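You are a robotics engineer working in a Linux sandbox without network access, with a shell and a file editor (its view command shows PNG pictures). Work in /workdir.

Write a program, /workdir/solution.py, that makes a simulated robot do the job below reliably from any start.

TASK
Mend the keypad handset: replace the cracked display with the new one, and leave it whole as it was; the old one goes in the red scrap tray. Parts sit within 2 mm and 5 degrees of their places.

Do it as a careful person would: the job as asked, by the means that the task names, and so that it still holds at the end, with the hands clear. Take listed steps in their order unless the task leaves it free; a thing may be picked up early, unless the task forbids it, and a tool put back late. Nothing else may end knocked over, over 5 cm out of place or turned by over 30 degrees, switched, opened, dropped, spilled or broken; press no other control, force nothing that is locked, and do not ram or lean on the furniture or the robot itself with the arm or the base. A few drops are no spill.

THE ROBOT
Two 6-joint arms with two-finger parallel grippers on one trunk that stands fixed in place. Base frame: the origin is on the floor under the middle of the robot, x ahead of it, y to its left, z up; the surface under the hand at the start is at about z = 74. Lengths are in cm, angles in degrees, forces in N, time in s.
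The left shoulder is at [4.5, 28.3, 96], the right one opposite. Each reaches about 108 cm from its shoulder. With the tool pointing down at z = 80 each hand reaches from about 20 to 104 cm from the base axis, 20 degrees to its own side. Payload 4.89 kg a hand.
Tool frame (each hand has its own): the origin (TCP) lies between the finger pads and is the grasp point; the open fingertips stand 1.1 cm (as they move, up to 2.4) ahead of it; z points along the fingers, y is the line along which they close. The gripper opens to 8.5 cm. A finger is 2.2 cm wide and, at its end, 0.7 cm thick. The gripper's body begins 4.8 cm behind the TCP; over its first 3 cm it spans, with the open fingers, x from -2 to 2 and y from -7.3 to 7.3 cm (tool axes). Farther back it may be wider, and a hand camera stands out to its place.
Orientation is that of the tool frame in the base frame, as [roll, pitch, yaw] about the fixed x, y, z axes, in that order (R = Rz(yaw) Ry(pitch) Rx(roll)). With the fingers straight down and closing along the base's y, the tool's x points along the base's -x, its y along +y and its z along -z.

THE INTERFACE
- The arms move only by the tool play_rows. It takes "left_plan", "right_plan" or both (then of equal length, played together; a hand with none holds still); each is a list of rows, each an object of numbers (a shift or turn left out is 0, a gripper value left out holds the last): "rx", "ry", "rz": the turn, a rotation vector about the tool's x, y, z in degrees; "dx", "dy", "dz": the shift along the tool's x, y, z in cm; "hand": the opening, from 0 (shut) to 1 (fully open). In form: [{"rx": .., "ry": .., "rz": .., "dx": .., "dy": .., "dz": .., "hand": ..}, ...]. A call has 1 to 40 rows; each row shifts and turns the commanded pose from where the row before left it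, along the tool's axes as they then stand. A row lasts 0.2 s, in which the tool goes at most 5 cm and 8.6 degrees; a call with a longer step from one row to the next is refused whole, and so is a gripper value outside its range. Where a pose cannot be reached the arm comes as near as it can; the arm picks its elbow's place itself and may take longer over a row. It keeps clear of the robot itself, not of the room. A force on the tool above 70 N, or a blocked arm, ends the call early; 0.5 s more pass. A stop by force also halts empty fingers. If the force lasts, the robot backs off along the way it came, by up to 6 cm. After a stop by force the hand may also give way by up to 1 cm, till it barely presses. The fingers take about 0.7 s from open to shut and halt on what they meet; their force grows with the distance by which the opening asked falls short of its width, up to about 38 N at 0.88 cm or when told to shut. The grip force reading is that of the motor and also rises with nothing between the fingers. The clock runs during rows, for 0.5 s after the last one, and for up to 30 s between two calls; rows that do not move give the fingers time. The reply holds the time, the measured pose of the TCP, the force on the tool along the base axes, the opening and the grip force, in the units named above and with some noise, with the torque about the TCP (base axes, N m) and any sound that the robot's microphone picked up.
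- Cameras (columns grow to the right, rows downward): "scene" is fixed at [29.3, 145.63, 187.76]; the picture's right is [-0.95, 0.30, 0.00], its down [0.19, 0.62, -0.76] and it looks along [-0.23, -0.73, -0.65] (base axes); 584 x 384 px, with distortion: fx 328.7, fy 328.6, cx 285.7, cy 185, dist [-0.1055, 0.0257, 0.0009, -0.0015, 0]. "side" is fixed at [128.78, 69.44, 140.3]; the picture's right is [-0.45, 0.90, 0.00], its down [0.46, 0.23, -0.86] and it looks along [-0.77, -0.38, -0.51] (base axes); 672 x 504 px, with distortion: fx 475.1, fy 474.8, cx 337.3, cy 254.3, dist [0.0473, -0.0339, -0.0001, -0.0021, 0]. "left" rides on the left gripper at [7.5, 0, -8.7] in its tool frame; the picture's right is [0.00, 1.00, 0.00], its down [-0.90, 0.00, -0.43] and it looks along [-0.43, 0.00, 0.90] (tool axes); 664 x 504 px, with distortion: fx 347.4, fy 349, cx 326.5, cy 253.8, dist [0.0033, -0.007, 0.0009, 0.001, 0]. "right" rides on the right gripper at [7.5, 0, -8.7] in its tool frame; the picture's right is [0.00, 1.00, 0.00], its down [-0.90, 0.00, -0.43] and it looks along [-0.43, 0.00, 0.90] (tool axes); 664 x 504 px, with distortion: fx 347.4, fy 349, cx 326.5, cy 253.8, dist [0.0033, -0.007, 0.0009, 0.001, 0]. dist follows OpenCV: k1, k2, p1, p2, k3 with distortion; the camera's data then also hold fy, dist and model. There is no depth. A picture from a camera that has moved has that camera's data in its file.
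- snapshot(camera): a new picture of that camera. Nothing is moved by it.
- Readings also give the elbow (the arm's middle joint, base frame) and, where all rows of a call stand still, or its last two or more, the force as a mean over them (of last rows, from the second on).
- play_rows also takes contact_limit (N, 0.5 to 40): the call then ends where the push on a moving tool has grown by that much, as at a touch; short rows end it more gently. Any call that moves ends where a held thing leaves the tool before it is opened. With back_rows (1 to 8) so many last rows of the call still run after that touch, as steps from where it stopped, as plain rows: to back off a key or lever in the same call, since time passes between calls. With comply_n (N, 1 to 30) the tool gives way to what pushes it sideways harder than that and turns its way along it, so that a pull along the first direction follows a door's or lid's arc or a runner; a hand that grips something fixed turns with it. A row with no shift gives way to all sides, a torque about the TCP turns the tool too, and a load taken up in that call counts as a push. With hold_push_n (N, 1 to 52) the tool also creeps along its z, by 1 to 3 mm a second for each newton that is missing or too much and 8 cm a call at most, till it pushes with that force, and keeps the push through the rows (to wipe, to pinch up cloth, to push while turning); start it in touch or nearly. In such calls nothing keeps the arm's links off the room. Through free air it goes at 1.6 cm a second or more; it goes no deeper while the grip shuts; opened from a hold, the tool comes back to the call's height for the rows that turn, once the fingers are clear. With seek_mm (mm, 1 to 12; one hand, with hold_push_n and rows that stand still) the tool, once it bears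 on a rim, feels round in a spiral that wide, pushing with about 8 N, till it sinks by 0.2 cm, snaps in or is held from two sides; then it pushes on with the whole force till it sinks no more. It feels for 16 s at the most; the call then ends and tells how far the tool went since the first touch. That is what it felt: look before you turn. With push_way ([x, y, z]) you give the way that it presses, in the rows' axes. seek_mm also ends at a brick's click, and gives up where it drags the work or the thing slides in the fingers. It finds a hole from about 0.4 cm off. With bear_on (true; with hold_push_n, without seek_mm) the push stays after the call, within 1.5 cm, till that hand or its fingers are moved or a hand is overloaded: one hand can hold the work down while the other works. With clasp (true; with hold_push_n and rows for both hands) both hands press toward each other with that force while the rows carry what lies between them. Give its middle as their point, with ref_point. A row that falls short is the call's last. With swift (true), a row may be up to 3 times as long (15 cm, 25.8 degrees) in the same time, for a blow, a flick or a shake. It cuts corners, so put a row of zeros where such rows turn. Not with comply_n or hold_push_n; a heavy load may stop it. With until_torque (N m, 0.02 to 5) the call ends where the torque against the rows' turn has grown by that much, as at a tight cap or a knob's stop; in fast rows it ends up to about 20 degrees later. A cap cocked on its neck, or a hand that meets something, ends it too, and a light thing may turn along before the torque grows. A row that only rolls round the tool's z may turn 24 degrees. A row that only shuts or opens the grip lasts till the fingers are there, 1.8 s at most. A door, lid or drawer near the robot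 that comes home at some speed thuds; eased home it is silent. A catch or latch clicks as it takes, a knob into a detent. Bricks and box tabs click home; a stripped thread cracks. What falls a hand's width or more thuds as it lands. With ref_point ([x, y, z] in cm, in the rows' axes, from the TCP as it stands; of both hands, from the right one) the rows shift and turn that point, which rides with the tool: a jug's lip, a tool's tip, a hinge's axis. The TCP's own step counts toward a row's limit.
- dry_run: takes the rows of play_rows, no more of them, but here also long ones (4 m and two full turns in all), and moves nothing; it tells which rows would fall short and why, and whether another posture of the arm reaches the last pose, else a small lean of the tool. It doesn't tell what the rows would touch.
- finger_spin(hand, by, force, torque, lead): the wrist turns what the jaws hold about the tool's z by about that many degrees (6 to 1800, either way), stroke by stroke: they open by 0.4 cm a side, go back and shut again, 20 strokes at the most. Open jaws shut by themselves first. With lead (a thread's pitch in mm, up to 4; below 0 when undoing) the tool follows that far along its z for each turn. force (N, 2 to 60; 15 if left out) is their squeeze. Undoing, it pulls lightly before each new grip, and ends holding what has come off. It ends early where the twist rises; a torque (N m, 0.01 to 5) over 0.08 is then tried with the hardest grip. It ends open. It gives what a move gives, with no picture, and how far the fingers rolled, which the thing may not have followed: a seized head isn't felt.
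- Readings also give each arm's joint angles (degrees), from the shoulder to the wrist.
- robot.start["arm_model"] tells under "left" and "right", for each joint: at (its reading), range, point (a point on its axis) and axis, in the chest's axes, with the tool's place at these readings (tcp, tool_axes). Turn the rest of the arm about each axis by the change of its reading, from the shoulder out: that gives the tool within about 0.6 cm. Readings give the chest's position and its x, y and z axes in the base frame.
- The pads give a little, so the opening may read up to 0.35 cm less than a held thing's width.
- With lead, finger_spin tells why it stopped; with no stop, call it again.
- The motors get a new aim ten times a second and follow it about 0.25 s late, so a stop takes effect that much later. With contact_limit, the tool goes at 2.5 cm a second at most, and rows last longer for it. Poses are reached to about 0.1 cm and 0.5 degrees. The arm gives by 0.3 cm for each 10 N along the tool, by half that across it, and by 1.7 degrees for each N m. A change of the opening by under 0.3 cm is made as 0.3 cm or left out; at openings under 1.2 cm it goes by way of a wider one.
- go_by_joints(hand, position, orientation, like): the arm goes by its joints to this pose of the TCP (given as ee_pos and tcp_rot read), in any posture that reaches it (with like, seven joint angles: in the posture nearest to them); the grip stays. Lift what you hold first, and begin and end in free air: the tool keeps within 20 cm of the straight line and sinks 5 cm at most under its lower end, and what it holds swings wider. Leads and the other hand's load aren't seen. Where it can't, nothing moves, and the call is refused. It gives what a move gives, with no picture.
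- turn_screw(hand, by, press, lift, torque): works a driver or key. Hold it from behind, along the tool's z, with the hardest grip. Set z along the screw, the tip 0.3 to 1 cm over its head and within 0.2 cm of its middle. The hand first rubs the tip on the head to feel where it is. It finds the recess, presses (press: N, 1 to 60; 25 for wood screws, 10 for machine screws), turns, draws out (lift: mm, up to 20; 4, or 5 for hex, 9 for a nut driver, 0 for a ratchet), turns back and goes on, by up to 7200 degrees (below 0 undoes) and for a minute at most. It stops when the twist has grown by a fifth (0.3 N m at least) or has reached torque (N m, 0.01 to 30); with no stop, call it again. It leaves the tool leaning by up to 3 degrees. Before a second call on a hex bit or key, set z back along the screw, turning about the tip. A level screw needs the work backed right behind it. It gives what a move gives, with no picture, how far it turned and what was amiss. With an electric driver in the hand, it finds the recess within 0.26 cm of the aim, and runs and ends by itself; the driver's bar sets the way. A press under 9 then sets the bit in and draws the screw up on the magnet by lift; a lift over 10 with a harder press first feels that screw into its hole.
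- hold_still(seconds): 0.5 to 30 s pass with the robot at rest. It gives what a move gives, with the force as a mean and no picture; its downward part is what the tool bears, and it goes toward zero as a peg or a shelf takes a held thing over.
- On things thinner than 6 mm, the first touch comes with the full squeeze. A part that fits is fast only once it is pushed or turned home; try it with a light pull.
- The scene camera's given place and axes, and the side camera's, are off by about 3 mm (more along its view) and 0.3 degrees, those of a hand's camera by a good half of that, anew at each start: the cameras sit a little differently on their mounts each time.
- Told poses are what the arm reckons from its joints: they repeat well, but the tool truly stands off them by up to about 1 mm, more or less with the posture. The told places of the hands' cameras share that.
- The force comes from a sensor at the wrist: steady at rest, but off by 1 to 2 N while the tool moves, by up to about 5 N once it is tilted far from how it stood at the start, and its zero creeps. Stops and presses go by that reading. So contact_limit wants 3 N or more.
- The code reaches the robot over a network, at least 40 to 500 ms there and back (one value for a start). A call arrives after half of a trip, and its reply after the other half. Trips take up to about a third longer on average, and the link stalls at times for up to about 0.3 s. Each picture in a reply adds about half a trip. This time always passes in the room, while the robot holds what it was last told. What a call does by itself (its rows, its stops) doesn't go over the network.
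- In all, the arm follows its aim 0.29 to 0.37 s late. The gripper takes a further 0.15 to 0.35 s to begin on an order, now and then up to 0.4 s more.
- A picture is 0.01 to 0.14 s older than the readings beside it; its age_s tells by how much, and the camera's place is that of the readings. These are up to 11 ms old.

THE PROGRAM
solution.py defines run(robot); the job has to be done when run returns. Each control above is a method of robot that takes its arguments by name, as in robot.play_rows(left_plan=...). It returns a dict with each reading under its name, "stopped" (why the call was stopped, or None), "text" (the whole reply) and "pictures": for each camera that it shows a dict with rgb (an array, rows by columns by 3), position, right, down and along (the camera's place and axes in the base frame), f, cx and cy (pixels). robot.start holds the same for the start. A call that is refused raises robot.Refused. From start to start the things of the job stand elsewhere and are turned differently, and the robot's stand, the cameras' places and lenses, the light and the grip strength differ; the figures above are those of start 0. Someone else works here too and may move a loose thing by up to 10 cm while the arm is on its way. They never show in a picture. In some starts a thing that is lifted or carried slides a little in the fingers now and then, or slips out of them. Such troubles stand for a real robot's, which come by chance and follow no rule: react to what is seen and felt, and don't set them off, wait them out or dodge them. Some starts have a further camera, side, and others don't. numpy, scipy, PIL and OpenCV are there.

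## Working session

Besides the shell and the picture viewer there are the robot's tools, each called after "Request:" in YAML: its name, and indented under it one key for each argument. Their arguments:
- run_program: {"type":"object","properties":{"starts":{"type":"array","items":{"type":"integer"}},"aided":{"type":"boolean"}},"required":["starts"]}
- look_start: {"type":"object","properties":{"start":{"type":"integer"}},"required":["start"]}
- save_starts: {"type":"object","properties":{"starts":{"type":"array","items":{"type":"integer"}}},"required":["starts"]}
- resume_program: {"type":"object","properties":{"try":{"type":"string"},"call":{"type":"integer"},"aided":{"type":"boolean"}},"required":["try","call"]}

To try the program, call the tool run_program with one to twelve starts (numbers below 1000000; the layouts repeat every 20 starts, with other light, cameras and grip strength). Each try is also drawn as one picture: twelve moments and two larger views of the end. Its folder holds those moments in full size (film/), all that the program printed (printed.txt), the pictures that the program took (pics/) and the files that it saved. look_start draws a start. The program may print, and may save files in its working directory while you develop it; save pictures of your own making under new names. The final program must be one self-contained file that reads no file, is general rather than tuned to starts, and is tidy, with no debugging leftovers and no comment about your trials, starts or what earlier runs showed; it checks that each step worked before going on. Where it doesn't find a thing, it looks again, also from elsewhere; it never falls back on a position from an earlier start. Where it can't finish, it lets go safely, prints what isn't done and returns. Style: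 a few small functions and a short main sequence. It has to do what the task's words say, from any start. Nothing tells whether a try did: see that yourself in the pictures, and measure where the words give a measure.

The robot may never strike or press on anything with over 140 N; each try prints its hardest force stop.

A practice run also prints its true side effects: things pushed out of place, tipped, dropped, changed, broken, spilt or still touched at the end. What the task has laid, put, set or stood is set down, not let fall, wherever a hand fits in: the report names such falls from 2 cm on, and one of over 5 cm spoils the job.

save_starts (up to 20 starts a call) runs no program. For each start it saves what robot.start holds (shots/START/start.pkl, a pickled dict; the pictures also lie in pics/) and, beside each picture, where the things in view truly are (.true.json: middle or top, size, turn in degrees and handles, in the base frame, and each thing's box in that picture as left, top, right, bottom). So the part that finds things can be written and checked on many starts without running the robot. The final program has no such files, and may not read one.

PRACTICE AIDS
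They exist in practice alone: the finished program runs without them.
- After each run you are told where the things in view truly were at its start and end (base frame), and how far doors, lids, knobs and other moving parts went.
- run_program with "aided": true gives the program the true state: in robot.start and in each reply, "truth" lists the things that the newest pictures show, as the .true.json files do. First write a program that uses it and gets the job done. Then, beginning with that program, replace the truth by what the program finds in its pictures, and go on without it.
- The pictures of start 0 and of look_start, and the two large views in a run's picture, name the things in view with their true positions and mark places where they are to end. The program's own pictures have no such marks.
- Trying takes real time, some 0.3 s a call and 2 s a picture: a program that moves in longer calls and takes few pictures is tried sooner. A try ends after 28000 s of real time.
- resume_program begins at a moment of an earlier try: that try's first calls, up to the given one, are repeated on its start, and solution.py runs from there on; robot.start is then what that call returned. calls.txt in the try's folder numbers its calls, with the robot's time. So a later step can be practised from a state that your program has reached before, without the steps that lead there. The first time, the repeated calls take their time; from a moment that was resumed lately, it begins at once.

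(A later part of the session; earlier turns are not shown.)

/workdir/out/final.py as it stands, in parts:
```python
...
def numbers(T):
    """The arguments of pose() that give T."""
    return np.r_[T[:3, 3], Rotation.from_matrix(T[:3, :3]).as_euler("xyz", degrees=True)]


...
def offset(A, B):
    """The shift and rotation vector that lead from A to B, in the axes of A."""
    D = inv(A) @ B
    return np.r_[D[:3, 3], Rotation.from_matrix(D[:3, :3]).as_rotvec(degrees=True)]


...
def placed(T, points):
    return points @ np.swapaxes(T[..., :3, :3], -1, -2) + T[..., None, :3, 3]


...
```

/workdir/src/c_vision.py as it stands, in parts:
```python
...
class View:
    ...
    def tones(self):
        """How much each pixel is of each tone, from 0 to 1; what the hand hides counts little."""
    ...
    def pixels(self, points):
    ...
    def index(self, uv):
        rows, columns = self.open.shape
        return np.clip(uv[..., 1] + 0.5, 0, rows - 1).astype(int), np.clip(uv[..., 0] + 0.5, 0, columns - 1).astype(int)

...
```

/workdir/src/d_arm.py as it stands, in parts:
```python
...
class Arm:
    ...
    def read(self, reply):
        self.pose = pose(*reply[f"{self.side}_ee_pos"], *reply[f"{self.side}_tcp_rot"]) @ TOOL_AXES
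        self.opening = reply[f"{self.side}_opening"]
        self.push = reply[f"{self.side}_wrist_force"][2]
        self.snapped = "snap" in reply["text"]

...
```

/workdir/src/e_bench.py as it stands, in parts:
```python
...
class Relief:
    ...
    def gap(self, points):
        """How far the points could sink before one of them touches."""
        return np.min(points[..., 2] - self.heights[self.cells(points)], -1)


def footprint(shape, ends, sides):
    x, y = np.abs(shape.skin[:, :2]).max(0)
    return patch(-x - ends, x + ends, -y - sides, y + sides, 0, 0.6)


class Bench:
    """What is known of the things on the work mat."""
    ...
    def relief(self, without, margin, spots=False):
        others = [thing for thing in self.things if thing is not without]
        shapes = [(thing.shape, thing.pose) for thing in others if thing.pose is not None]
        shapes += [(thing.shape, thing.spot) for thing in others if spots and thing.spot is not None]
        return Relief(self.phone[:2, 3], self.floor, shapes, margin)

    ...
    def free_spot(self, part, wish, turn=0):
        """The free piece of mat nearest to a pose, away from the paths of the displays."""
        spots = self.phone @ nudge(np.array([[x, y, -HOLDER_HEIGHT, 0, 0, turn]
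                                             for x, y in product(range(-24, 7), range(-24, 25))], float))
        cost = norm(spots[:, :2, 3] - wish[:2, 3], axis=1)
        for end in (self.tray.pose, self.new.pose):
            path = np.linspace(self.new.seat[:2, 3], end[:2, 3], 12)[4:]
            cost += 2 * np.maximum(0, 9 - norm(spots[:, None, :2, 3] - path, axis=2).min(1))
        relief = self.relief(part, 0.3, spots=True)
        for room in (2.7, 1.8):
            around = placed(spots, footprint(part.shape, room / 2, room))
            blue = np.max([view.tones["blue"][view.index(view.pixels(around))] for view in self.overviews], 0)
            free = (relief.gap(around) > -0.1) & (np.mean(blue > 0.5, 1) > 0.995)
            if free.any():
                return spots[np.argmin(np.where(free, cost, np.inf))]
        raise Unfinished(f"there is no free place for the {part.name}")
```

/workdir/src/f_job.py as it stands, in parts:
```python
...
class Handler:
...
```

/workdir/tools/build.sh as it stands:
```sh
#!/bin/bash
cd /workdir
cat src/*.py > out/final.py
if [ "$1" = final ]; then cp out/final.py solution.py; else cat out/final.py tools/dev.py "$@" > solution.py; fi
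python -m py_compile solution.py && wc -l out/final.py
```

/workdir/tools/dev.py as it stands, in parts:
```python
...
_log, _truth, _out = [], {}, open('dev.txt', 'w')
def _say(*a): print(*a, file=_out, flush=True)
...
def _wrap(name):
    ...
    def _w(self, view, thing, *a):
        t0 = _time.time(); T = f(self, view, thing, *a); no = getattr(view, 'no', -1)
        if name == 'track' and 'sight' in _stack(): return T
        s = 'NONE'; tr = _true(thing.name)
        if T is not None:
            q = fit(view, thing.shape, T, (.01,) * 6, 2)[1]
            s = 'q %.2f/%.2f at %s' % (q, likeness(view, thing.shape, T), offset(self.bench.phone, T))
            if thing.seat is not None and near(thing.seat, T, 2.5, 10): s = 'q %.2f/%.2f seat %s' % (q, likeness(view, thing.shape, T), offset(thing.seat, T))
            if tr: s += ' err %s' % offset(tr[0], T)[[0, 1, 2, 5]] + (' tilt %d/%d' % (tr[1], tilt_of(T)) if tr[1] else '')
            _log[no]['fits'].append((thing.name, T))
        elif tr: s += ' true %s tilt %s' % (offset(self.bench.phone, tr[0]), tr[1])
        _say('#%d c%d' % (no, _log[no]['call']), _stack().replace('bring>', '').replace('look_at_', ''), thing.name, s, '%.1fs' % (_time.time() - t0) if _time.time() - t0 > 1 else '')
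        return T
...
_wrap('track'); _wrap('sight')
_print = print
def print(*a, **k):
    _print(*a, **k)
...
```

View /workdir/out/a.png

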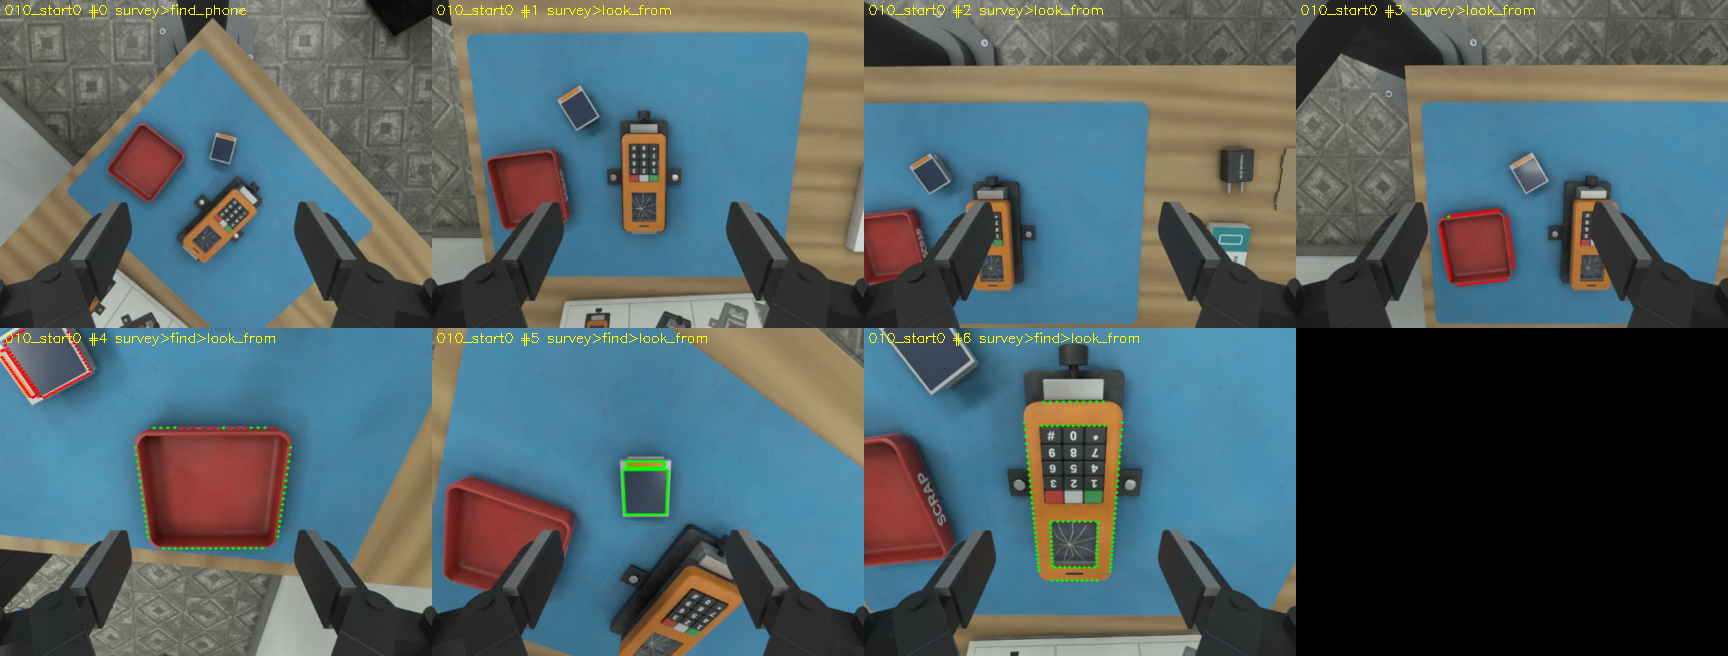

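```bash
cd /workdir; python - <<'E'
s=open('/workdir/src/e_bench.py').read()
a=s.index('        for room in (2.7, 1.8):'); b=s.index('            if free.any():')
s=s[:a]+'''        under = placed(spots, footprint(part.shape, 0.8, 0.8))
        blue = np.max([view.tones["blue"][view.index(view.pixels(under))] for view in self.overviews], 0)
        for room in (2.7, 1.6):
            around = placed(spots, footprint(part.shape, room / 2, room))
            free = (relief.gap(around) > -0.1) & (np.mean(blue > 0.5, 1) > 0.995)
'''+s[b:]
open('/workdir/src/e_bench.py','w').write(s)
s=open('/workdir/tools/dev.py').read()
s=s.replace("_print = print\n","""_fs = Bench.free_spot
def _free_spot(self, part, *a):
    t0 = _time.time(); T = _fs(self, part, *a); _say('   spot', part.name, offset(self.phone, T)[[0, 1, 5]], '%.1fs' % (_time.time() - t0)); return T
Bench.free_spot = _free_spot
_cg = Handler.choose_grip
def _choose_grip(self, part):
    t0 = _time.time(); g = _cg(self, part); _say('   grip', part.name, numbers(g.hand), g.width, '%.1f' % g.opening, '%.1fs' % (_time.time() - t0)); return g
Handler.choose_grip = _choose_grip
_print = print
""").replace("            _log[no]['fits'].append((thing.name, T))","            if no >= 0: _log[no]['fits'].append((thing.name, T))")
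open('/workdir/tools/dev.py','w').write(s)
E
tools/build.sh
```

```text
957 out/final.py
```

Request:
run_program:
  starts: [0]
  aided: true

```text
start 0: the program ran to its end; ended at 329 s after 281 calls; force stops 0; side effects: none; picture: runs/011_start0/film.png
truly, at the start (base frame, cm): new display middle [47.0, 4.7, 75.8], turned -105.0 degrees; inner frame middle [60.3, 4.1, 78.1], turned -135.0 degrees; key mat middle [58.3, 6.1, 78.7], turned -135.0 degrees; phone body middle [60.3, 4.0, 77.4], turned -135.0 degrees; front cover middle [60.3, 4.0, 78.2], turned -135.0 degrees; cracked display middle [62.4, 1.9, 77.9], turned -135.0 degrees; keypad scrap top [49.6, -9.1, 74.6], turned 142.0 degrees; red scrap tray middle [49.6, -9.1, 75.3], turned 142.0 degrees; display rest middle [47.0, 4.7, 74.9], turned -105.0 degrees; leaflet middle [87.2, -11.4, 87.3], turned -132.0 degrees; black charger middle [78.3, 36.3, 75.0], turned -40.0 degrees
truly, at the end (base frame, cm): new display middle [62.5, 1.9, 77.9], turned -135.0 degrees; inner frame middle [60.3, 4.0, 78.1], turned -135.0 degrees; key mat middle [58.3, 6.0, 78.7], turned -135.0 degrees; phone body middle [60.3, 4.0, 77.4], turned -135.0 degrees; front cover middle [60.3, 4.0, 78.2], turned -135.0 degrees; cracked display middle [49.5, -9.1, 74.8], turned -127.0 degrees; keypad scrap top [49.6, -9.1, 74.6], turned 142.0 degrees; display rest middle [47.0, 4.7, 74.9], turned -105.0 degrees; red scrap tray middle [49.6, -9.1, 75.3], turned 142.0 degrees; leaflet middle [87.2, -11.4, 87.3], turned -132.0 degrees; boxed phone middle [89.0, 25.6, 74.8], turned -47.0 degrees; black charger middle [78.3, 36.3, 75.0], turned -40.0 degrees
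truly, parts that move: brown mailer right inner wall turns from 90 (shut) to 0 (open) degrees: 0 at the start, 0 to 0 on the way, 0 at the end; brown mailer right wall top turns from 90 (shut) to 0 (open) degrees: 0 at the start, 0 to 0 on the way, 0 at the end; brown mailer right outer wall turns from 90 (shut) to 0 (open) degrees: -0 at the start, -0 to -0 on the way, -0 at the end; brown mailer right back ear turns from 90 (shut) to 0 (open) degrees: 0 at the start, 0 to 0 on the way, 0 at the end
The handset is mended.
calls 281 pictures 105 time 329.4
```

```bash
cd /workdir; cat $(ls -d runs/* | tail -1)/dev.txt | cut -c1-190
```

```text
#-1 c9 survey scrap tray q 0.86/0.90 at [  1.63 -16.33  -2.71  -0.44  -1.37  97.69] err [  -0.7    -0.12    0.9  -179.09] 
#4 c11 survey>find scrap tray q 0.96/1.00 at [  1.74 -17.05  -3.53  -0.14  -1.53  96.84] err [   0.04   -0.09    0.08 -179.93] 
#-1 c11 survey new display q 1.00/0.97 at [-9.85 -9.13 -2.58  1.13  2.12 30.04] err [-0.14 -0.02 -0.37  0.25] 
#5 c13 survey>find new display q 1.00/0.95 at [-9.82 -9.02 -2.29 -0.15  0.21 30.36] err [-0.06  0.06 -0.07  0.56] 
#6 c15 survey>find front cover q 1.00/1.00 seat [ 0.16 -0.15 -0.32  0.19  0.15  0.05] err [-0.03  0.02 -0.1   0.26] 
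   spot inner frame [ 0. 12. -0.] 0.2s
   spot key mat [-11.   9.  -0.] 0.1s
   spot front cover [-12. -20.  -0.] 0.2s
#7 c17 set_aside>find front cover q 1.00/1.00 seat [-0.    0.    0.04 -0.    0.13 -0.02] err [-0.04  0.02 -0.06  0.24] 
   grip front cover [-0.   -0.    2.24  0.    0.   -0.  ] 5.6 6.8 0.0s
#8 c21 set_aside>pick>lying front cover q 1.00/1.00 seat [-0.01 -0.02  0.01  0.13 -0.01 -0.  ] err [-0.04  0.01 -0.09  0.25] 
#9 c23 set_aside>pick>lying front cover q 1.00/0.99 seat [ 0.   -0.03  0.02  0.03 -0.    0.  ] err [-0.03 -0.   -0.08  0.26] 
   call 25 set_aside>bring>pick>go>follow>play F [-0.1, -0.4, -0.5] z 81.54 open 5.6  heard: pop
#10 c26 set_aside>pick>held front cover q 1.00/0.99 seat [ 0.02 -0.    1.84  0.01  0.9   0.29] err [-0.09 -0.05  0.03  0.55] tilt 1/0 
   spot front cover [-12. -20.  -0.] 0.2s
#11 c28 set_aside>put_aside>carry>held front cover q 0.92/0.99 at [-12.01 -20.03  -0.74   0.21   0.2    0.32] err [-0.07  0.02 -0.04  0.58] 
#12 c30 set_aside>put_aside>set_down>held front cover q 1.00/0.99 at [-11.96 -20.02  -2.77   0.04  -0.12  -0.21] err [-0.03  0.03 -0.07  0.05] 
   call 31 set_aside>bring>put_aside>set_down>steer>feel>go>follow>play F [0.5, 0.2, 0.2] z 76.35 open 5.6 stopped in row 7 (left hand): the force on the too
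#13 c32 set_aside>put_aside>set_down>held front cover q 1.00/0.99 at [-12.05 -19.93  -3.37   0.2   -0.    -0.19] err [-0.04  0.05 -0.07  0.07] 
#14 c38 set_aside>find front cover q 0.93/1.00 at [-12.08 -19.89  -3.36   0.19   0.22  -0.19] err [-0.    0.02 -0.06  0.07] 
#15 c40 set_aside>find key mat q 1.00/1.00 seat [-0.07 -0.03  0.01  0.21  0.16  0.12] err [-0.06 -0.09 -0.09  0.38] 
   grip key mat [ 0.   -0.    2.49 -0.    0.   -0.  ] 3.76 5.0 0.1s
#16 c44 set_aside>pick>lying key mat q 0.97/1.00 seat [-0.08 -0.01  0.01  0.03  0.23  0.07] err [-0.06 -0.07 -0.09  0.32] 
#17 c46 set_aside>pick>lying key mat q 0.99/1.00 seat [-0.06 -0.02  0.01  0.06  0.25  0.1 ] err [-0.04 -0.09 -0.09  0.36] 
#18 c49 set_aside>pick>held key mat q 0.88/0.94 seat [-0.06  0.02  1.04  0.17 -0.12  0.09] err [-0.04 -0.04 -0.06  0.35] 
   spot key mat [-11.   9.  -0.] 0.1s
#19 c51 set_aside>put_aside>carry>held key mat q 0.84/0.94 at [-11.06   8.95  -0.89  -0.21   0.22   0.09] err [-0.03 -0.06 -0.09  0.35] 
#20 c53 set_aside>put_aside>set_down>held key mat q 0.83/0.94 at [-10.98   9.05  -2.81   0.01  -0.27   0.08] err [-0.03 -0.03 -0.11  0.34] 
#21 c55 set_aside>put_aside>set_down>held key mat q 0.83/0.94 at [-10.96   8.97  -3.39  -0.02  -0.2    0.08] err [-0.08 -0.04 -0.1   0.34] 
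#22 c61 set_aside>find key mat q 1.00/1.00 at [-10.94   8.96  -3.42  -0.11  -0.52   0.12] err [-0.06 -0.04 -0.13  0.38] 
#23 c63 set_aside>find inner frame q 1.00/0.96 seat [-0.04  0.01  0.03  0.03  0.07 -0.01] err [-0.05 -0.04 -0.07  0.25] 
   grip inner frame [-0.    0.    2.28 -0.    0.   -0.  ] 4.9 6.1 0.1s
#24 c67 set_aside>pick>lying inner frame q 0.99/0.96 seat [-0.04 -0.01  0.03  0.07  0.02  0.01] err [-0.06 -0.06 -0.07  0.26] 
#25 c69 set_aside>pick>lying inner frame q 0.99/0.97 seat [-0.01  0.03  0.03 -0.    0.02  0.  ] err [-0.03 -0.02 -0.07  0.26] 
#26 c71 set_aside>pick>lying inner frame q 0.99/0.96 seat [-0.04  0.01  0.04  0.1  -0.01 -0.01] err [-0.05 -0.04 -0.06  0.25] 
#27 c74 set_aside>pick>held inner frame q 0.98/0.96 seat [-0.01 -0.04  1.01  0.18 -0.06 -0.11] err [-0.1  -0.02 -0.09  0.14] 
   spot inner frame [ 0. 12. -0.] 0.2s
#28 c76 set_aside>put_aside>carry>held inner frame q 1.00/0.99 at [-0.09 12.07 -0.94  0.15 -0.15 -0.11] err [-0.04 -0.07 -0.05  0.15] 
#29 c78 set_aside>put_aside>set_down>held inner frame q 1.00/0.99 at [ 0.12 11.95 -2.78 -0.3   0.08  0.29] err [-0.03  0.02 -0.08  0.55] 
#30 c80 set_aside>put_aside>set_down>held inner frame q 1.00/0.98 at [-0.02 11.99 -3.38 -0.4  -0.08 -0.22] err [-0.04 -0.08 -0.08  0.04] 
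#31 c86 set_aside>find inner frame q 1.00/1.00 at [-0.02 12.09 -3.39  0.09 -0.23 -0.03] err [-0.04  0.03 -0.09  0.23] 
#32 c88 throw_out>find cracked display q 0.99/0.92 seat [-0.02 -0.02  0.03  0.59  0.25  0.03] err [-0.03  0.02 -0.07  0.29] 
   grip cracked display [0.   0.   2.31 0.   0.   0.  ] 3.8 5.0 0.1s
#33 c92 throw_out>pick>lying cracked display q 1.00/0.93 seat [-0.02 -0.02  0.04 -0.06  0.14 -0.04] err [-0.02  0.02 -0.06  0.22] 
#34 c94 throw_out>pick>lying cracked display q 1.00/0.93 seat [-0.   -0.02  0.04  0.07  0.48 -0.06] err [-0.01  0.02 -0.06  0.19] 
#35 c96 throw_out>pick>lying cracked display q 1.00/0.92 seat [-0.01 -0.02  0.06 -0.04  0.02 -0.06] err [-0.01  0.01 -0.04  0.2 ] 
#36 c99 throw_out>pick>held cracked display q 1.00/0.87 seat [ 0.   -0.07  1.03  0.11 -0.07  0.  ] err [-0.   -0.03 -0.07  0.26] 
#37 c101 throw_out>scrap>carry>held cracked display q 1.00/0.85 at [  1.54 -16.85  -0.61  -0.48  -0.13   6.7 ] err [-0.05 -0.05 -0.01 -0.04] 
#38 c102 throw_out>scrap>tray_stays scrap tray q 0.98/0.85 at [  1.51 -16.91  -3.23   0.18  -0.99  97.22] err [   0.03   -0.15    0.06 -179.51] 
#39 c104 throw_out>scrap>set_down>held cracked display q 1.00/0.86 at [  1.61 -16.93  -2.43   0.02   0.03   6.71] err [ 0.03 -0.   -0.04 -0.04] 
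#40 c106 throw_out>scrap>set_down>held cracked display q 1.00/0.86 at [  1.57 -16.93  -2.93   0.03   0.09   7.23] err [-0.01  0.   -0.04  0.49] 
#41 c107 throw_out>scrap>tray_stays scrap tray q 0.98/0.83 at [  1.48 -16.91  -3.27   0.14  -0.9   97.25] err [   0.03   -0.18    0.03 -179.48] 
#42 c113 throw_out>find cracked display q 1.00/0.92 at [  1.58 -16.88  -2.99   0.05   0.28   7.46] err [ 0.    0.05 -0.09 -0.28] 
#43 c115 assemble>find new display q 1.00/0.95 at [-9.98 -8.86 -1.97 -0.05 -0.04 30.24] err [-0.05  0.06 -0.07  0.5 ] 
   grip new display [ 0.    0.    2.31  0.    0.   -0.  ] 3.8 5.0 0.1s
#44 c119 assemble>pick>lying new display q 1.00/0.95 at [-10.    -8.89  -1.96   0.05   0.17  30.29] err [-0.08  0.04 -0.06  0.55] 
#45 c121 assemble>pick>lying new display q 1.00/0.95 at [-9.97 -8.88 -1.96  0.07 -0.1  30.35] err [-0.05  0.04 -0.06  0.61] 
#46 c123 assemble>pick>lying new display q 1.00/0.95 at [-9.97 -8.86 -1.96 -0.02  0.21 30.32] err [-0.04  0.05 -0.06  0.58] 
#47 c126 assemble>pick>held new display q 1.00/0.89 at [-10.02  -8.83  -0.92   0.07   0.04  30.85] err [-0.04  0.01 -0.02  0.11] 
#48 c129 assemble>seat>carry>held new display q 1.00/0.89 seat [-0.    0.    0.85 -0.14 -0.13  0.02] err [-0.01  0.04 -0.05  0.28] 
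#49 c131 assemble>seat>align>held new display q 1.00/0.89 seat [-0.03 -0.01  0.73 -0.38  0.33  0.05] err [-0.04  0.02 -0.07  0.31] 
#50 c133 assemble>seat>align>held new display q 1.00/0.90 seat [-0.03  0.01  0.62  0.32  0.12  0.07] err [-0.03  0.04 -0.08  0.32] 
   call 134 assemble>bring>seat>steer>feel>go>follow>play F [-0.1, 0.6, -0.2] z 79.97 open 3.8 stopped in row 9 (left hand): the force on the too
#51 c136 assemble>seat>held new display q 1.00/0.89 seat [ 0.04  0.04  0.15 -0.12 -0.21  0.05] err [-0.03  0.   -0.05  0.3 ] 
#52 c138 assemble>seat>held new display q 1.00/0.90 seat [ 0.02 -0.01  1.18 -0.14 -0.15  0.04] err [-0.05 -0.04 -0.12  0.3 ] 
#53 c140 assemble>seat>align>held new display q 1.00/0.89 seat [-0.03  0.09  0.96  0.29  0.13  0.05] err [-0.04 -0.02 -0.04  0.31] 
#54 c142 assemble>seat>align>held new display q 1.00/0.90 seat [ 0.02 -0.02  0.93 -0.14 -0.13  0.04] err [-0.06 -0.05 -0.07  0.3 ] 
#55 c144 assemble>seat>align>held new display q 1.00/0.89 seat [ 0.01 -0.    0.61 -0.15 -0.12  0.01] err [-0.06 -0.04 -0.09  0.26] 
   call 145 assemble>bring>seat>steer>feel>go>follow>play F [0.0, 0.4, 0.2] z 79.84 open 3.8 stopped in row 10 (left hand): the force on the to
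#56 c147 assemble>seat>held new display q 1.00/0.90 seat [ 0.04 -0.01  0.05  0.03  0.03 -0.26] err [-0.04 -0.05 -0.05 -0.  ] 
#57 c153 assemble>find new display q 1.00/0.96 seat [ 0.01  0.01  0.    0.29  0.32 -0.19] err [-0.06 -0.02 -0.1   0.07] 
#58 c155 assemble>find inner frame q 0.92/1.00 at [-0.01 12.09 -3.4   0.17  0.15 -0.05] err [-0.03  0.02 -0.1   0.21] 
   grip inner frame [-0.    0.    2.28 -0.    0.   -0.  ] 4.9 6.1 0.0s
#59 c159 assemble>pick>lying inner frame q 1.00/1.00 at [-0.04 12.09 -3.39  0.07 -0.23 -0.04] err [-0.06  0.02 -0.09  0.22] 
#60 c161 assemble>pick>lying inner frame q 1.00/0.99 at [-0.03 12.09 -3.4   0.04 -0.11 -0.03] err [-0.05  0.02 -0.1   0.23] 
#61 c164 assemble>pick>held inner frame q 1.00/0.98 at [-0.01 12.12 -2.3  -0.16 -0.16  0.11] err [-0.1  -0.02 -0.1   0.37] 
#62 c167 assemble>seat>carry>held inner frame q 1.00/0.96 seat [-0.06  0.02  0.98 -0.05 -0.13  0.13] err [-0.07 -0.03 -0.12  0.39] 
#63 c169 assemble>seat>align>held inner frame q 1.00/0.96 seat [-0.07  0.    0.75  0.3   0.09  0.13] err [-0.08 -0.04 -0.05  0.39] tilt 1/0 
#64 c171 assemble>seat>align>held inner frame q 1.00/0.97 seat [ 0.08 -0.02  0.88 -0.09 -0.16 -0.41] err [-0.07  0.07 -0.02 -0.15] 
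#65 c173 assemble>seat>align>held inner frame q 1.00/0.96 seat [-0.06  0.    0.76 -0.14 -0.15  0.13] err [-0.08 -0.05 -0.04  0.39] 
#66 c175 assemble>seat>align>held inner frame q 1.00/0.97 seat [0.04 0.06 0.77 0.28 0.06 0.13] err [-0.05 -0.06 -0.03  0.39] tilt 1/0 
#67 c177 assemble>seat>align>held inner frame q 1.00/0.96 seat [-0.03 -0.08  0.65 -0.34  0.25  0.11] err [-0.05  0.01 -0.05  0.37] 
#68 c179 assemble>seat>align>held inner frame q 0.99/0.97 seat [ 0.08  0.02  0.62  0.29  0.07 -0.37] err [-0.08 -0.03 -0.08 -0.11] 
#69 c181 assemble>seat>align>held inner frame q 1.00/0.96 seat [-0.06  0.05  0.53 -0.16 -0.21  0.18] err [-0.07  0.   -0.07  0.44] 
#70 c183 assemble>seat>align>held inner frame q 0.99/0.96 seat [-0.   -0.05  0.63  0.42  0.07  0.12] err [-0.09 -0.03 -0.07  0.38] 
   call 184 assemble>bring>seat>steer>feel>go>follow>play F [-0.6, -0.3, 0.5] z 79.72 open 4.88 stopped in row 10 (left hand): the force on the to
#71 c186 assemble>seat>held inner frame q 1.00/0.96 seat [-0.04 -0.06  0.03 -0.09 -0.    0.04] err [-0.12 -0.03 -0.07  0.3 ] 
#72 c192 assemble>find inner frame q 0.92/0.96 seat [-0.04 -0.01  0.05  0.04  0.09  0.04] err [-0.12  0.01 -0.05  0.3 ] 
#73 c194 assemble>find key mat q 1.00/1.00 at [-10.96   8.98  -3.41   0.04  -0.38   0.14] err [-0.08 -0.03 -0.12  0.39] 
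   grip key mat [-0.    0.    2.49 -0.    0.    0.  ] 3.76 5.0 0.1s
#74 c198 assemble>pick>lying key mat q 0.97/1.00 at [-10.94   8.98  -3.4   -0.    -0.06   0.15] err [-0.05 -0.03 -0.1   0.4 ] 
#75 c200 assemble>pick>lying key mat q 0.91/1.00 at [-10.95   8.97  -3.38   0.22   0.17   0.15] err [-0.06 -0.04 -0.08  0.41] 
#76 c203 assemble>pick>held key mat q 0.84/0.96 at [-10.94   8.96  -2.42   0.23  -0.08   0.22] err [-0.06 -0.05 -0.12  0.48] 
#77 c206 assemble>seat>carry>held key mat q 0.89/0.96 seat [ 0.07  0.04  0.65 -0.02  0.09 -0.23] err [-0.05 -0.02 -0.05  0.02] 
#78 c208 assemble>seat>align>held key mat q 0.90/0.96 seat [-0.04  0.01  0.83 -0.09  0.05 -0.24] err [-0.02 -0.05 -0.07  0.02] 
#79 c210 assemble>seat>align>held key mat q 0.89/0.96 seat [ 0.05  0.07  0.82  0.04 -0.04  0.28] err [-0.01 -0.06 -0.08  0.53] 
#80 c212 assemble>seat>align>held key mat q 0.89/0.96 seat [ 0.02 -0.05  0.71 -0.01  0.04  0.27] err [-0.04 -0.04 -0.09  0.53] 
#81 c214 assemble>seat>align>held key mat q 0.90/0.96 seat [-0.04  0.02  0.82 -0.06  0.02 -0.22] err [-0.02 -0.04 -0.08  0.03] 
#82 c216 assemble>seat>align>held key mat q 0.90/0.96 seat [-0.   -0.08  0.6  -0.02  0.08 -0.21] err [-0.06 -0.07 -0.1   0.05] 
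#83 c218 assemble>seat>align>held key mat q 0.90/0.96 seat [0.04 0.06 0.6  0.04 0.03 0.31] err [-0.09  0.   -0.1   0.57] 
#84 c220 assemble>seat>align>held key mat q 0.88/0.96 seat [-0.04  0.02  0.59 -0.04  0.09 -0.21] err [-0.03 -0.04 -0.11  0.05] 
#85 c222 assemble>seat>align>held key mat q 0.92/0.96 seat [ 0.01 -0.08  0.61  0.28 -0.36  0.31] err [-0.05 -0.07 -0.1   0.57] tilt 1/0 
   call 223 assemble>bring>seat>steer>feel>go>follow>play F [-0.8, 0.3, -0.1] z 80.83 open 3.76 stopped in row 10 (left hand): the force on the to
#86 c225 assemble>seat>held key mat q 0.92/0.96 seat [ 0.02  0.06  0.13  0.22  0.   -0.13] err [-0.04 -0.07 -0.07  0.12] 
#87 c227 assemble>seat>held key mat q 0.89/0.96 seat [-0.01  0.04  1.1   0.02 -0.23 -0.17] err [ 0.   -0.02 -0.1   0.09] 
#88 c229 assemble>seat>align>held key mat q 0.87/0.96 seat [-0.02  0.05  0.87 -0.11 -0.05 -0.17] err [-0.   -0.01 -0.13  0.09] 
#89 c231 assemble>seat>align>held key mat q 0.89/0.96 seat [ 0.01 -0.04  0.88  0.53  0.23  0.36] err [-0.04 -0.03 -0.12  0.62] 
#90 c233 assemble>seat>align>held key mat q 0.87/0.96 seat [-0.    0.02  0.95 -0.1  -0.15 -0.17] err [-0.06  0.03 -0.05  0.09] 
#91 c235 assemble>seat>align>held key mat q 0.89/0.96 seat [-0.02  0.    0.58 -0.06  0.09 -0.17] err [-0.07  0.01 -0.12  0.09] 
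   call 236 assemble>bring>seat>steer>feel>go>follow>play F [-1.1, 0.1, 0.5] z 80.79 open 3.76 stopped in row 7 (left hand): the force on the too
#92 c238 assemble>seat>held key mat q 0.90/0.96 seat [ 0.    0.04  0.03 -0.03  0.05 -0.15] err [-0.05  0.05 -0.07  0.11] 
#93 c244 assemble>find key mat q 0.99/1.00 seat [-0.04 -0.03  0.    0.12  0.07  0.13] err [-0.1  -0.02 -0.1   0.38] 
#94 c246 assemble>find front cover q 0.93/1.00 at [-12.08 -19.89  -3.35   0.26   0.19  -0.19] err [-0.01  0.01 -0.05  0.07] 
   grip front cover [-0.    0.    2.24 -0.    0.    0.  ] 5.6 6.8 0.1s
#95 c250 assemble>pick>lying front cover q 1.00/1.00 at [-12.07 -19.92  -3.39   0.2    0.02  -0.21] err [ 0.01 -0.01 -0.09  0.05] 
#96 c252 assemble>pick>lying front cover q 1.00/0.99 at [-12.05 -19.91  -3.38   0.22  -0.    -0.19] err [ 0.02 -0.   -0.08  0.06] 
#97 c255 assemble>pick>held front cover q 1.00/0.99 at [-12.07 -19.89  -2.45   0.26   0.02  -0.13] err [-0.06 -0.05 -0.15  0.13] 
#98 c258 assemble>seat>carry>held front cover q 1.00/0.99 seat [-0.01  0.1   1.83  0.03  0.04  0.36] err [-0.05 -0.02 -0.07  0.62] 
#99 c260 assemble>seat>align>held front cover q 1.00/0.99 seat [ 0.03 -0.03  1.62  0.04  0.02 -0.18] err [-0.   -0.   -0.09  0.08] 
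#100 c262 assemble>seat>align>held front cover q 1.00/0.99 seat [ 0.03 -0.02  1.62  0.08  0.02 -0.14] err [-0.   -0.   -0.08  0.11] 
#101 c264 assemble>seat>align>held front cover q 1.00/0.99 seat [ 0.01 -0.01  1.71 -0.27 -0.14  0.26] err [-0.02  0.02 -0.09  0.52] 
#102 c266 assemble>seat>align>held front cover q 1.00/0.99 seat [ 0.04 -0.    0.53  0.2   0.16 -0.24] err [ 0.01  0.02 -0.07  0.02] 
   call 267 assemble>bring>seat>steer>feel>go>follow>play F [0.1, -0.1, 0.4] z 79.93 open 5.6 stopped in row 9 (left hand): the force on the too
#103 c269 assemble>seat>held front cover q 1.00/0.99 seat [ 0.01  0.    0.14 -0.2  -0.04  0.27] err [-0.09 -0.04 -0.06  0.53] 
   call 274 assemble>bring>seat>press_home>go>follow>play F [-6.2, 3.2, 18.8] z 79.78 open 5.6  heard: snap
#104 c280 assemble>find front cover q 1.00/1.00 seat [-0.03 -0.01  0.01  0.09  0.11  0.28] err [-0.06  0.01 -0.09  0.54] 
>>>> The handset is mended.
>>>> calls 281 pictures 105 time 329.4
```

```bash
cd /workdir; ls; wc -l src/*; cat src/a_geom.py src/b_models.py
```

```text
__pycache__
out
pics
runs
shots
solution.py
src
start0
tools
   78 src/a_geom.py
  129 src/b_models.py
  170 src/c_vision.py
  109 src/d_arm.py
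  106 src/e_bench.py
  365 src/f_job.py
  957 total
"""Replaces the cracked display of the keypad handset.

The left hand does the work, guided by its own camera. Poses are 4x4 matrices in
centimetres. A part's frame has its origin in the middle of its underside, x from
the keypad towards the display and z up. The hand's frame has its origin at the
TCP, x away from the camera and z towards the wrist.
"""
from dataclasses import dataclass, field
from functools import cached_property
from itertools import product

import cv2
import numpy as np
from numpy.linalg import inv, norm
from scipy.ndimage import map_coordinates, maximum_filter1d
from scipy.spatial.transform import Rotation


# ------------------------------------------------------------------ poses

def pose(x=0.0, y=0.0, z=0.0, roll=0.0, pitch=0.0, yaw=0.0):
    T = np.eye(4)
    T[:3, :3] = Rotation.from_euler("xyz", [roll, pitch, yaw], degrees=True).as_matrix()
    T[:3, 3] = x, y, z
    return T


def numbers(T):
    """The arguments of pose() that give T."""
    return np.r_[T[:3, 3], Rotation.from_matrix(T[:3, :3]).as_euler("xyz", degrees=True)]


def nudge(steps):
    """Poses from shifts and rotation vectors in degrees."""
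    T = np.tile(np.eye(4), steps.shape[:-1] + (1, 1))
    T[..., :3, :3] = Rotation.from_rotvec(steps[..., 3:], degrees=True).as_matrix()
    T[..., :3, 3] = steps[..., :3]
    return T


def offset(A, B):
    """The shift and rotation vector that lead from A to B, in the axes of A."""
    D = inv(A) @ B
    return np.r_[D[:3, 3], Rotation.from_matrix(D[:3, :3]).as_rotvec(degrees=True)]


def near(A, B, cm, degrees):
    d = offset(A, B)
    return norm(d[:3]) <= cm and norm(d[3:]) <= degrees


def placed(T, points):
    return points @ np.swapaxes(T[..., :3, :3], -1, -2) + T[..., None, :3, 3]


def raised(T, cm):
    return pose(z=cm) @ T


def yaw_of(T):
    return np.degrees(np.arctan2(T[1, 0], T[0, 0]))


def tilt_of(T):
    return np.degrees(np.arccos(np.clip(T[2, 2], -1, 1)))


def level(T, z):
    return pose(*T[:2, 3], z, yaw=yaw_of(T))


def grid(xs, ys, zs):
    return np.stack(np.meshgrid(xs, ys, zs, indexing="ij"), -1).reshape(-1, 3).astype(float)


def spaced(low, high, step):
    return np.linspace(low, high, int(np.ceil(abs(high - low) / step)) + 1)


# ------------------------------------------------------------------ shapes

LIGHT, DARK = (0.33, 0.33, 0.33), (-0.33, -0.33, -0.33)
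ORANGE, RED, GREEN, NOT_BLUE = (0.7, 0, -0.7), (1, -0.5, -0.5), (-0.5, 1, -0.5), (0, 0, -1)


def edge(a, b, colour, wall=0.0, step=0.3):
    """Samples of an edge that has `colour` on its left and a wall of this height under it."""
    a, b = np.array(a, float), np.array(b, float)
    along = (b - a) / norm(b - a)
    return [[*(a + s * along), *along, *colour, wall] for s in spaced(0, norm(b - a), step)]


def outline(x0, x1, y0, y1, z, colour, wall=0.0, corner=0.15, step=0.3):
    """The sides of a rectangle: lower y, upper x, upper y, lower x."""
    c = corner
    ends = [((x0 + c, y0, z), (x1 - c, y0, z)), ((x1, y0 + c, z), (x1, y1 - c, z)),
            ((x1 - c, y1, z), (x0 + c, y1, z)), ((x0, y1 - c, z), (x0, y0 + c, z))]
    return [edge(a, b, colour, wall, step) for a, b in ends]


def window(*args, **options):
    """The same for an opening, where the colour lies outside."""
    return [np.array(side) * [1, 1, 1, -1, -1, -1, 1, 1, 1, 1] for side in outline(*args, **options)]


def patch(x0, x1, y0, y1, z, step=0.8):
    return grid(spaced(x0, x1, step), spaced(y0, y1, step), [z])


def ring(x, y, z):
    return np.vstack(outline(-x, x, -y, y, z, LIGHT, corner=0.5, step=1.1))[:, :3]


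@dataclass(eq=False)
class Shape:
    blocks: list                                 # x0, x1, y0, y1, z0, z1 of each solid block
    edges: list = field(default_factory=list)    # sides, as made by edge()
    areas: list = field(default_factory=list)    # tone, weight (below 0: not that tone), points
    grips: list = field(default_factory=list)    # width, turn, how far off centre, lowest and highest fingertip
    marks: list = field(default_factory=list)    # middles of small light marks
    twins: tuple = (0,)                          # turns after which it looks much the same

    @cached_property
    def skin(self):
        """Points on the top and bottom of all blocks."""
        return np.vstack([patch(*block[:4], z, 0.09) for block in self.blocks for z in block[4:]])


def fingertip(opening):
    """How far the fingertips stand below the TCP."""
    return 1.0 + 0.96 * (np.sqrt(5.715 ** 2 - (opening / 2 - 0.49) ** 2) - 4.3)


def hand_blocks(opening):
    """Corners of the pads, ribs, outer links, inner links and palm."""
    w, z = opening / 2, -fingertip(opening)
    finger = [np.r_[grid([-0.7, 0.7], [w, w + 0.7], [z]), grid([-1.1, 1.1], [w, w + 0.7], [z + 0.3, z + 3.8])],
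              grid([-0.75, 0.75], [w + 0.7, w + 1.3], [z + 0.9, z + 4.3]),
              np.r_[grid([-1.35, 1.35], [w + 0.5, w + 2.9], [z + 4.6]), grid([-1.35, 1.35], [w + 0.5, w + 3.3], [6])],
              np.r_[grid([-2, 2], [w - 0.1, w + 0.9], [z + 4.8]), grid([-2, 2], [0.45 * w + 0.25, 4], [6])]]
    return finger + [block * [1, -1, 1] for block in finger] + [grid([-2, 2], [-4, 4], [5.5, 6])]


def hand_points(opening):
    """Points on the undersides of the hand and its camera."""
    layers = [block[block[:, 2] == z] for block in hand_blocks(opening) for z in set(block[:, 2])]
    sheets = [patch(*np.ptp(c[:, :1], axis=0) * [-0.5, 0.5], c[:, 1].min(), c[:, 1].max(), c[0, 2],
                    0.25 if c[0, 2] < 0 else 1.0) for c in layers]
    return np.vstack(sheets + [patch(-10, -2, -3, 3, 7.0, 2.0)])


TIP = -fingertip(8.5)
PADS = Shape([], edges=[
    edge((1.1, 4.25, TIP + 0.8), (1.1, 4.25, TIP + 3.5), NOT_BLUE, step=0.1),
    edge((1.1, -4.25, TIP + 3.5), (1.1, -4.25, TIP + 0.8), NOT_BLUE, step=0.1),
    edge((-0.5, 4.25, TIP), (0.5, 4.25, TIP), NOT_BLUE, step=0.05),
    edge((0.5, -4.25, TIP), (-0.5, -4.25, TIP), NOT_BLUE, step=0.05),
    edge((-0.87, 4.85, TIP + 0.08), (-0.87, 4.4, TIP + 0.08), NOT_BLUE, step=0.05),
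    edge((-0.87, -4.4, TIP + 0.08), (-0.87, -4.85, TIP + 0.08), NOT_BLUE, step=0.05)])
COVER = Shape(
    [(-6.6, 6.6, -2.8, 2.8, 0, 1.25)],
    edges=outline(-6.57, 6.57, -2.79, 2.79, 1.25, ORANGE, wall=1.25, corner=1.0, step=0.4)
    + window(1.04, 5.2, -1.68, 1.68, 1.25, ORANGE, step=0.4)
    + window(-5.38, -0.38, -1.95, 1.95, 1.25, ORANGE)[3:],
    areas=[("orange", 1, patch(0, 0.7, -2, 2, 1.25)), ("orange", 3, ring(6.1, 2.35, 1.25)),
           ("orange", -1, np.r_[patch(-4.9, -1.2, -1.2, 1.2, 1.25, 1.3), patch(1.5, 4.6, -1, 1, 1.25, 1.3)]),
           ("orange", -1, ring(7.3, 3.5, 1.0))],
    grips=[(5.6, 0, 5.0, 0.35, 0.9)], twins=(0, 180))
FRAME = Shape(
    [(-6.05, 6.1, -2.45, 2.45, 0, 0.8)],
    edges=outline(-6.0, 6.085, -2.46, 2.46, 0.73, LIGHT, wall=0.73, corner=0.4, step=0.4)
    + [window(1.23, 5.05, -1.64, 1.64, 0.74, LIGHT)[side] for side in (0, 2, 3)],
    areas=[("white", 1, patch(-4.3, -1.3, -0.65, 0.65, 0.73, 1.4)), ("white", 3, ring(5.7, 2.05, 0.73)),
           ("white", -1, patch(1.7, 4.5, -1.1, 1.1, 0.73, 1.1)), ("white", -1, ring(6.7, 3.1, 0.6))],
    grips=[(4.9, 0, 5.0, 0.25, 0.5)])
KEYS = Shape(
    [(-2.7, 2.7, -2.1, 2.1, 0, 0.2), (-2.45, 2.45, -1.88, 1.88, 0.2, 0.7)],
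    edges=outline(1.52, 2.435, -1.867, -0.69, 0.71, RED, step=0.15)
    + outline(1.52, 2.435, 0.69, 1.867, 0.71, GREEN, step=0.15),
    marks=[(x, y, 0.71) for x, y in [
        (-1.93, -1.27), (-1.93, 0.02), (-1.81, 1.31), (-0.93, -1.28), (-0.93, 0.01), (-0.87, 1.3),
        (0.06, -1.27), (0.07, 0.02), (0.06, 1.28), (1.06, -1.29), (1.05, 0.01), (1.03, 1.3)]],
    areas=[(tone, 1, patch(1.7, 2.3, y - 0.4, y + 0.4, 0.71, 0.4))
           for tone, y in (("green", 1.27), ("white", 0), ("red", -1.27))]
    + [("dark", 1.5, grid([-2.4, -1.45, -0.45, 0.55], [-1.75, -0.63, 0.63, 1.75], [0.71]))],
    grips=[(3.76, 0, 1.8, 0.3, 0.45), (4.9, 90, 1.2, 0.3, 0.45)])
DISPLAY = Shape(
    [(-2.4, 2.4, -1.9, 1.9, 0, 0.5)],
    edges=outline(-1.68, 2.205, -1.713, 1.713, 0.54, DARK, step=0.2)
    + outline(-2.34, -1.83, -1.415, 1.415, 0.54, ORANGE, corner=0.12, step=0.15),
    areas=[("orange", 2, patch(-2.2, -1.97, -1.25, 1.25, 0.54, 0.4)), ("dark", 1.5, patch(-1.4, 1.9, -1.4, 1.4, 0.54, 1.1)),
           ("white", 1, ring(2.31, 1.81, 0.54)), ("orange", -1, ring(2.9, 2.0, 0.54))],
    grips=[(3.8, 0, 1.8, 0.12, 0.3), (4.8, 90, 1.2, 0.12, 0.3)])
TRAY = Shape(
    [(-5, 5, -5.5, 5.5, 0, 0.4), (-5, -4.5, -5.5, 5.5, 0, 2.2), (4.5, 5, -5.5, 5.5, 0, 2.2),
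     (-5, 5, -5.5, -5, 0, 2.2), (-5, 5, 5, 5.5, 0, 2.2)],
    edges=outline(-4.95, 4.95, -5.45, 5.45, 2.15, RED, wall=1.0, corner=1.2, step=0.5),
    areas=[("red", 0.5, patch(-3.8, -3.8, -3, 3, 0.4)), ("red", 2, ring(4.4, 4.9, 2.0)), ("red", -2, ring(5.6, 6.1, 2.0))],
    twins=(0, 90))
REST = Shape([(-2.2, 2.2, -1.5, 1.5, -1.4, 0)])
HOLDER = Shape(
    [(-6.6, 6.6, -2.7, 2.7, -1, 0), (-7.9, 7.9, -1.7, 1.7, -2.6, -0.3), (-9.7, -7.9, -1, 1, -2.6, -0.5),
     (-8.4, 8.4, -3.5, 3.5, -3.4, -2.6), (-1.1, 1.1, -5.6, 5.6, -3.4, -2.8)]
    + [(x - 0.15, x + 0.15, y - 0.15, y + 0.15, 0, 0.5) for x, y in ((-5.5, -1.45), (-5.5, 1.45), (-0.3, 0))]
    + [(x, x + 0.8, y, y + 0.8, 0, 0.3) for x in (0.35, 4.85) for y in (-2.15, 1.35)])
HOLDER_HEIGHT = 3.4
```

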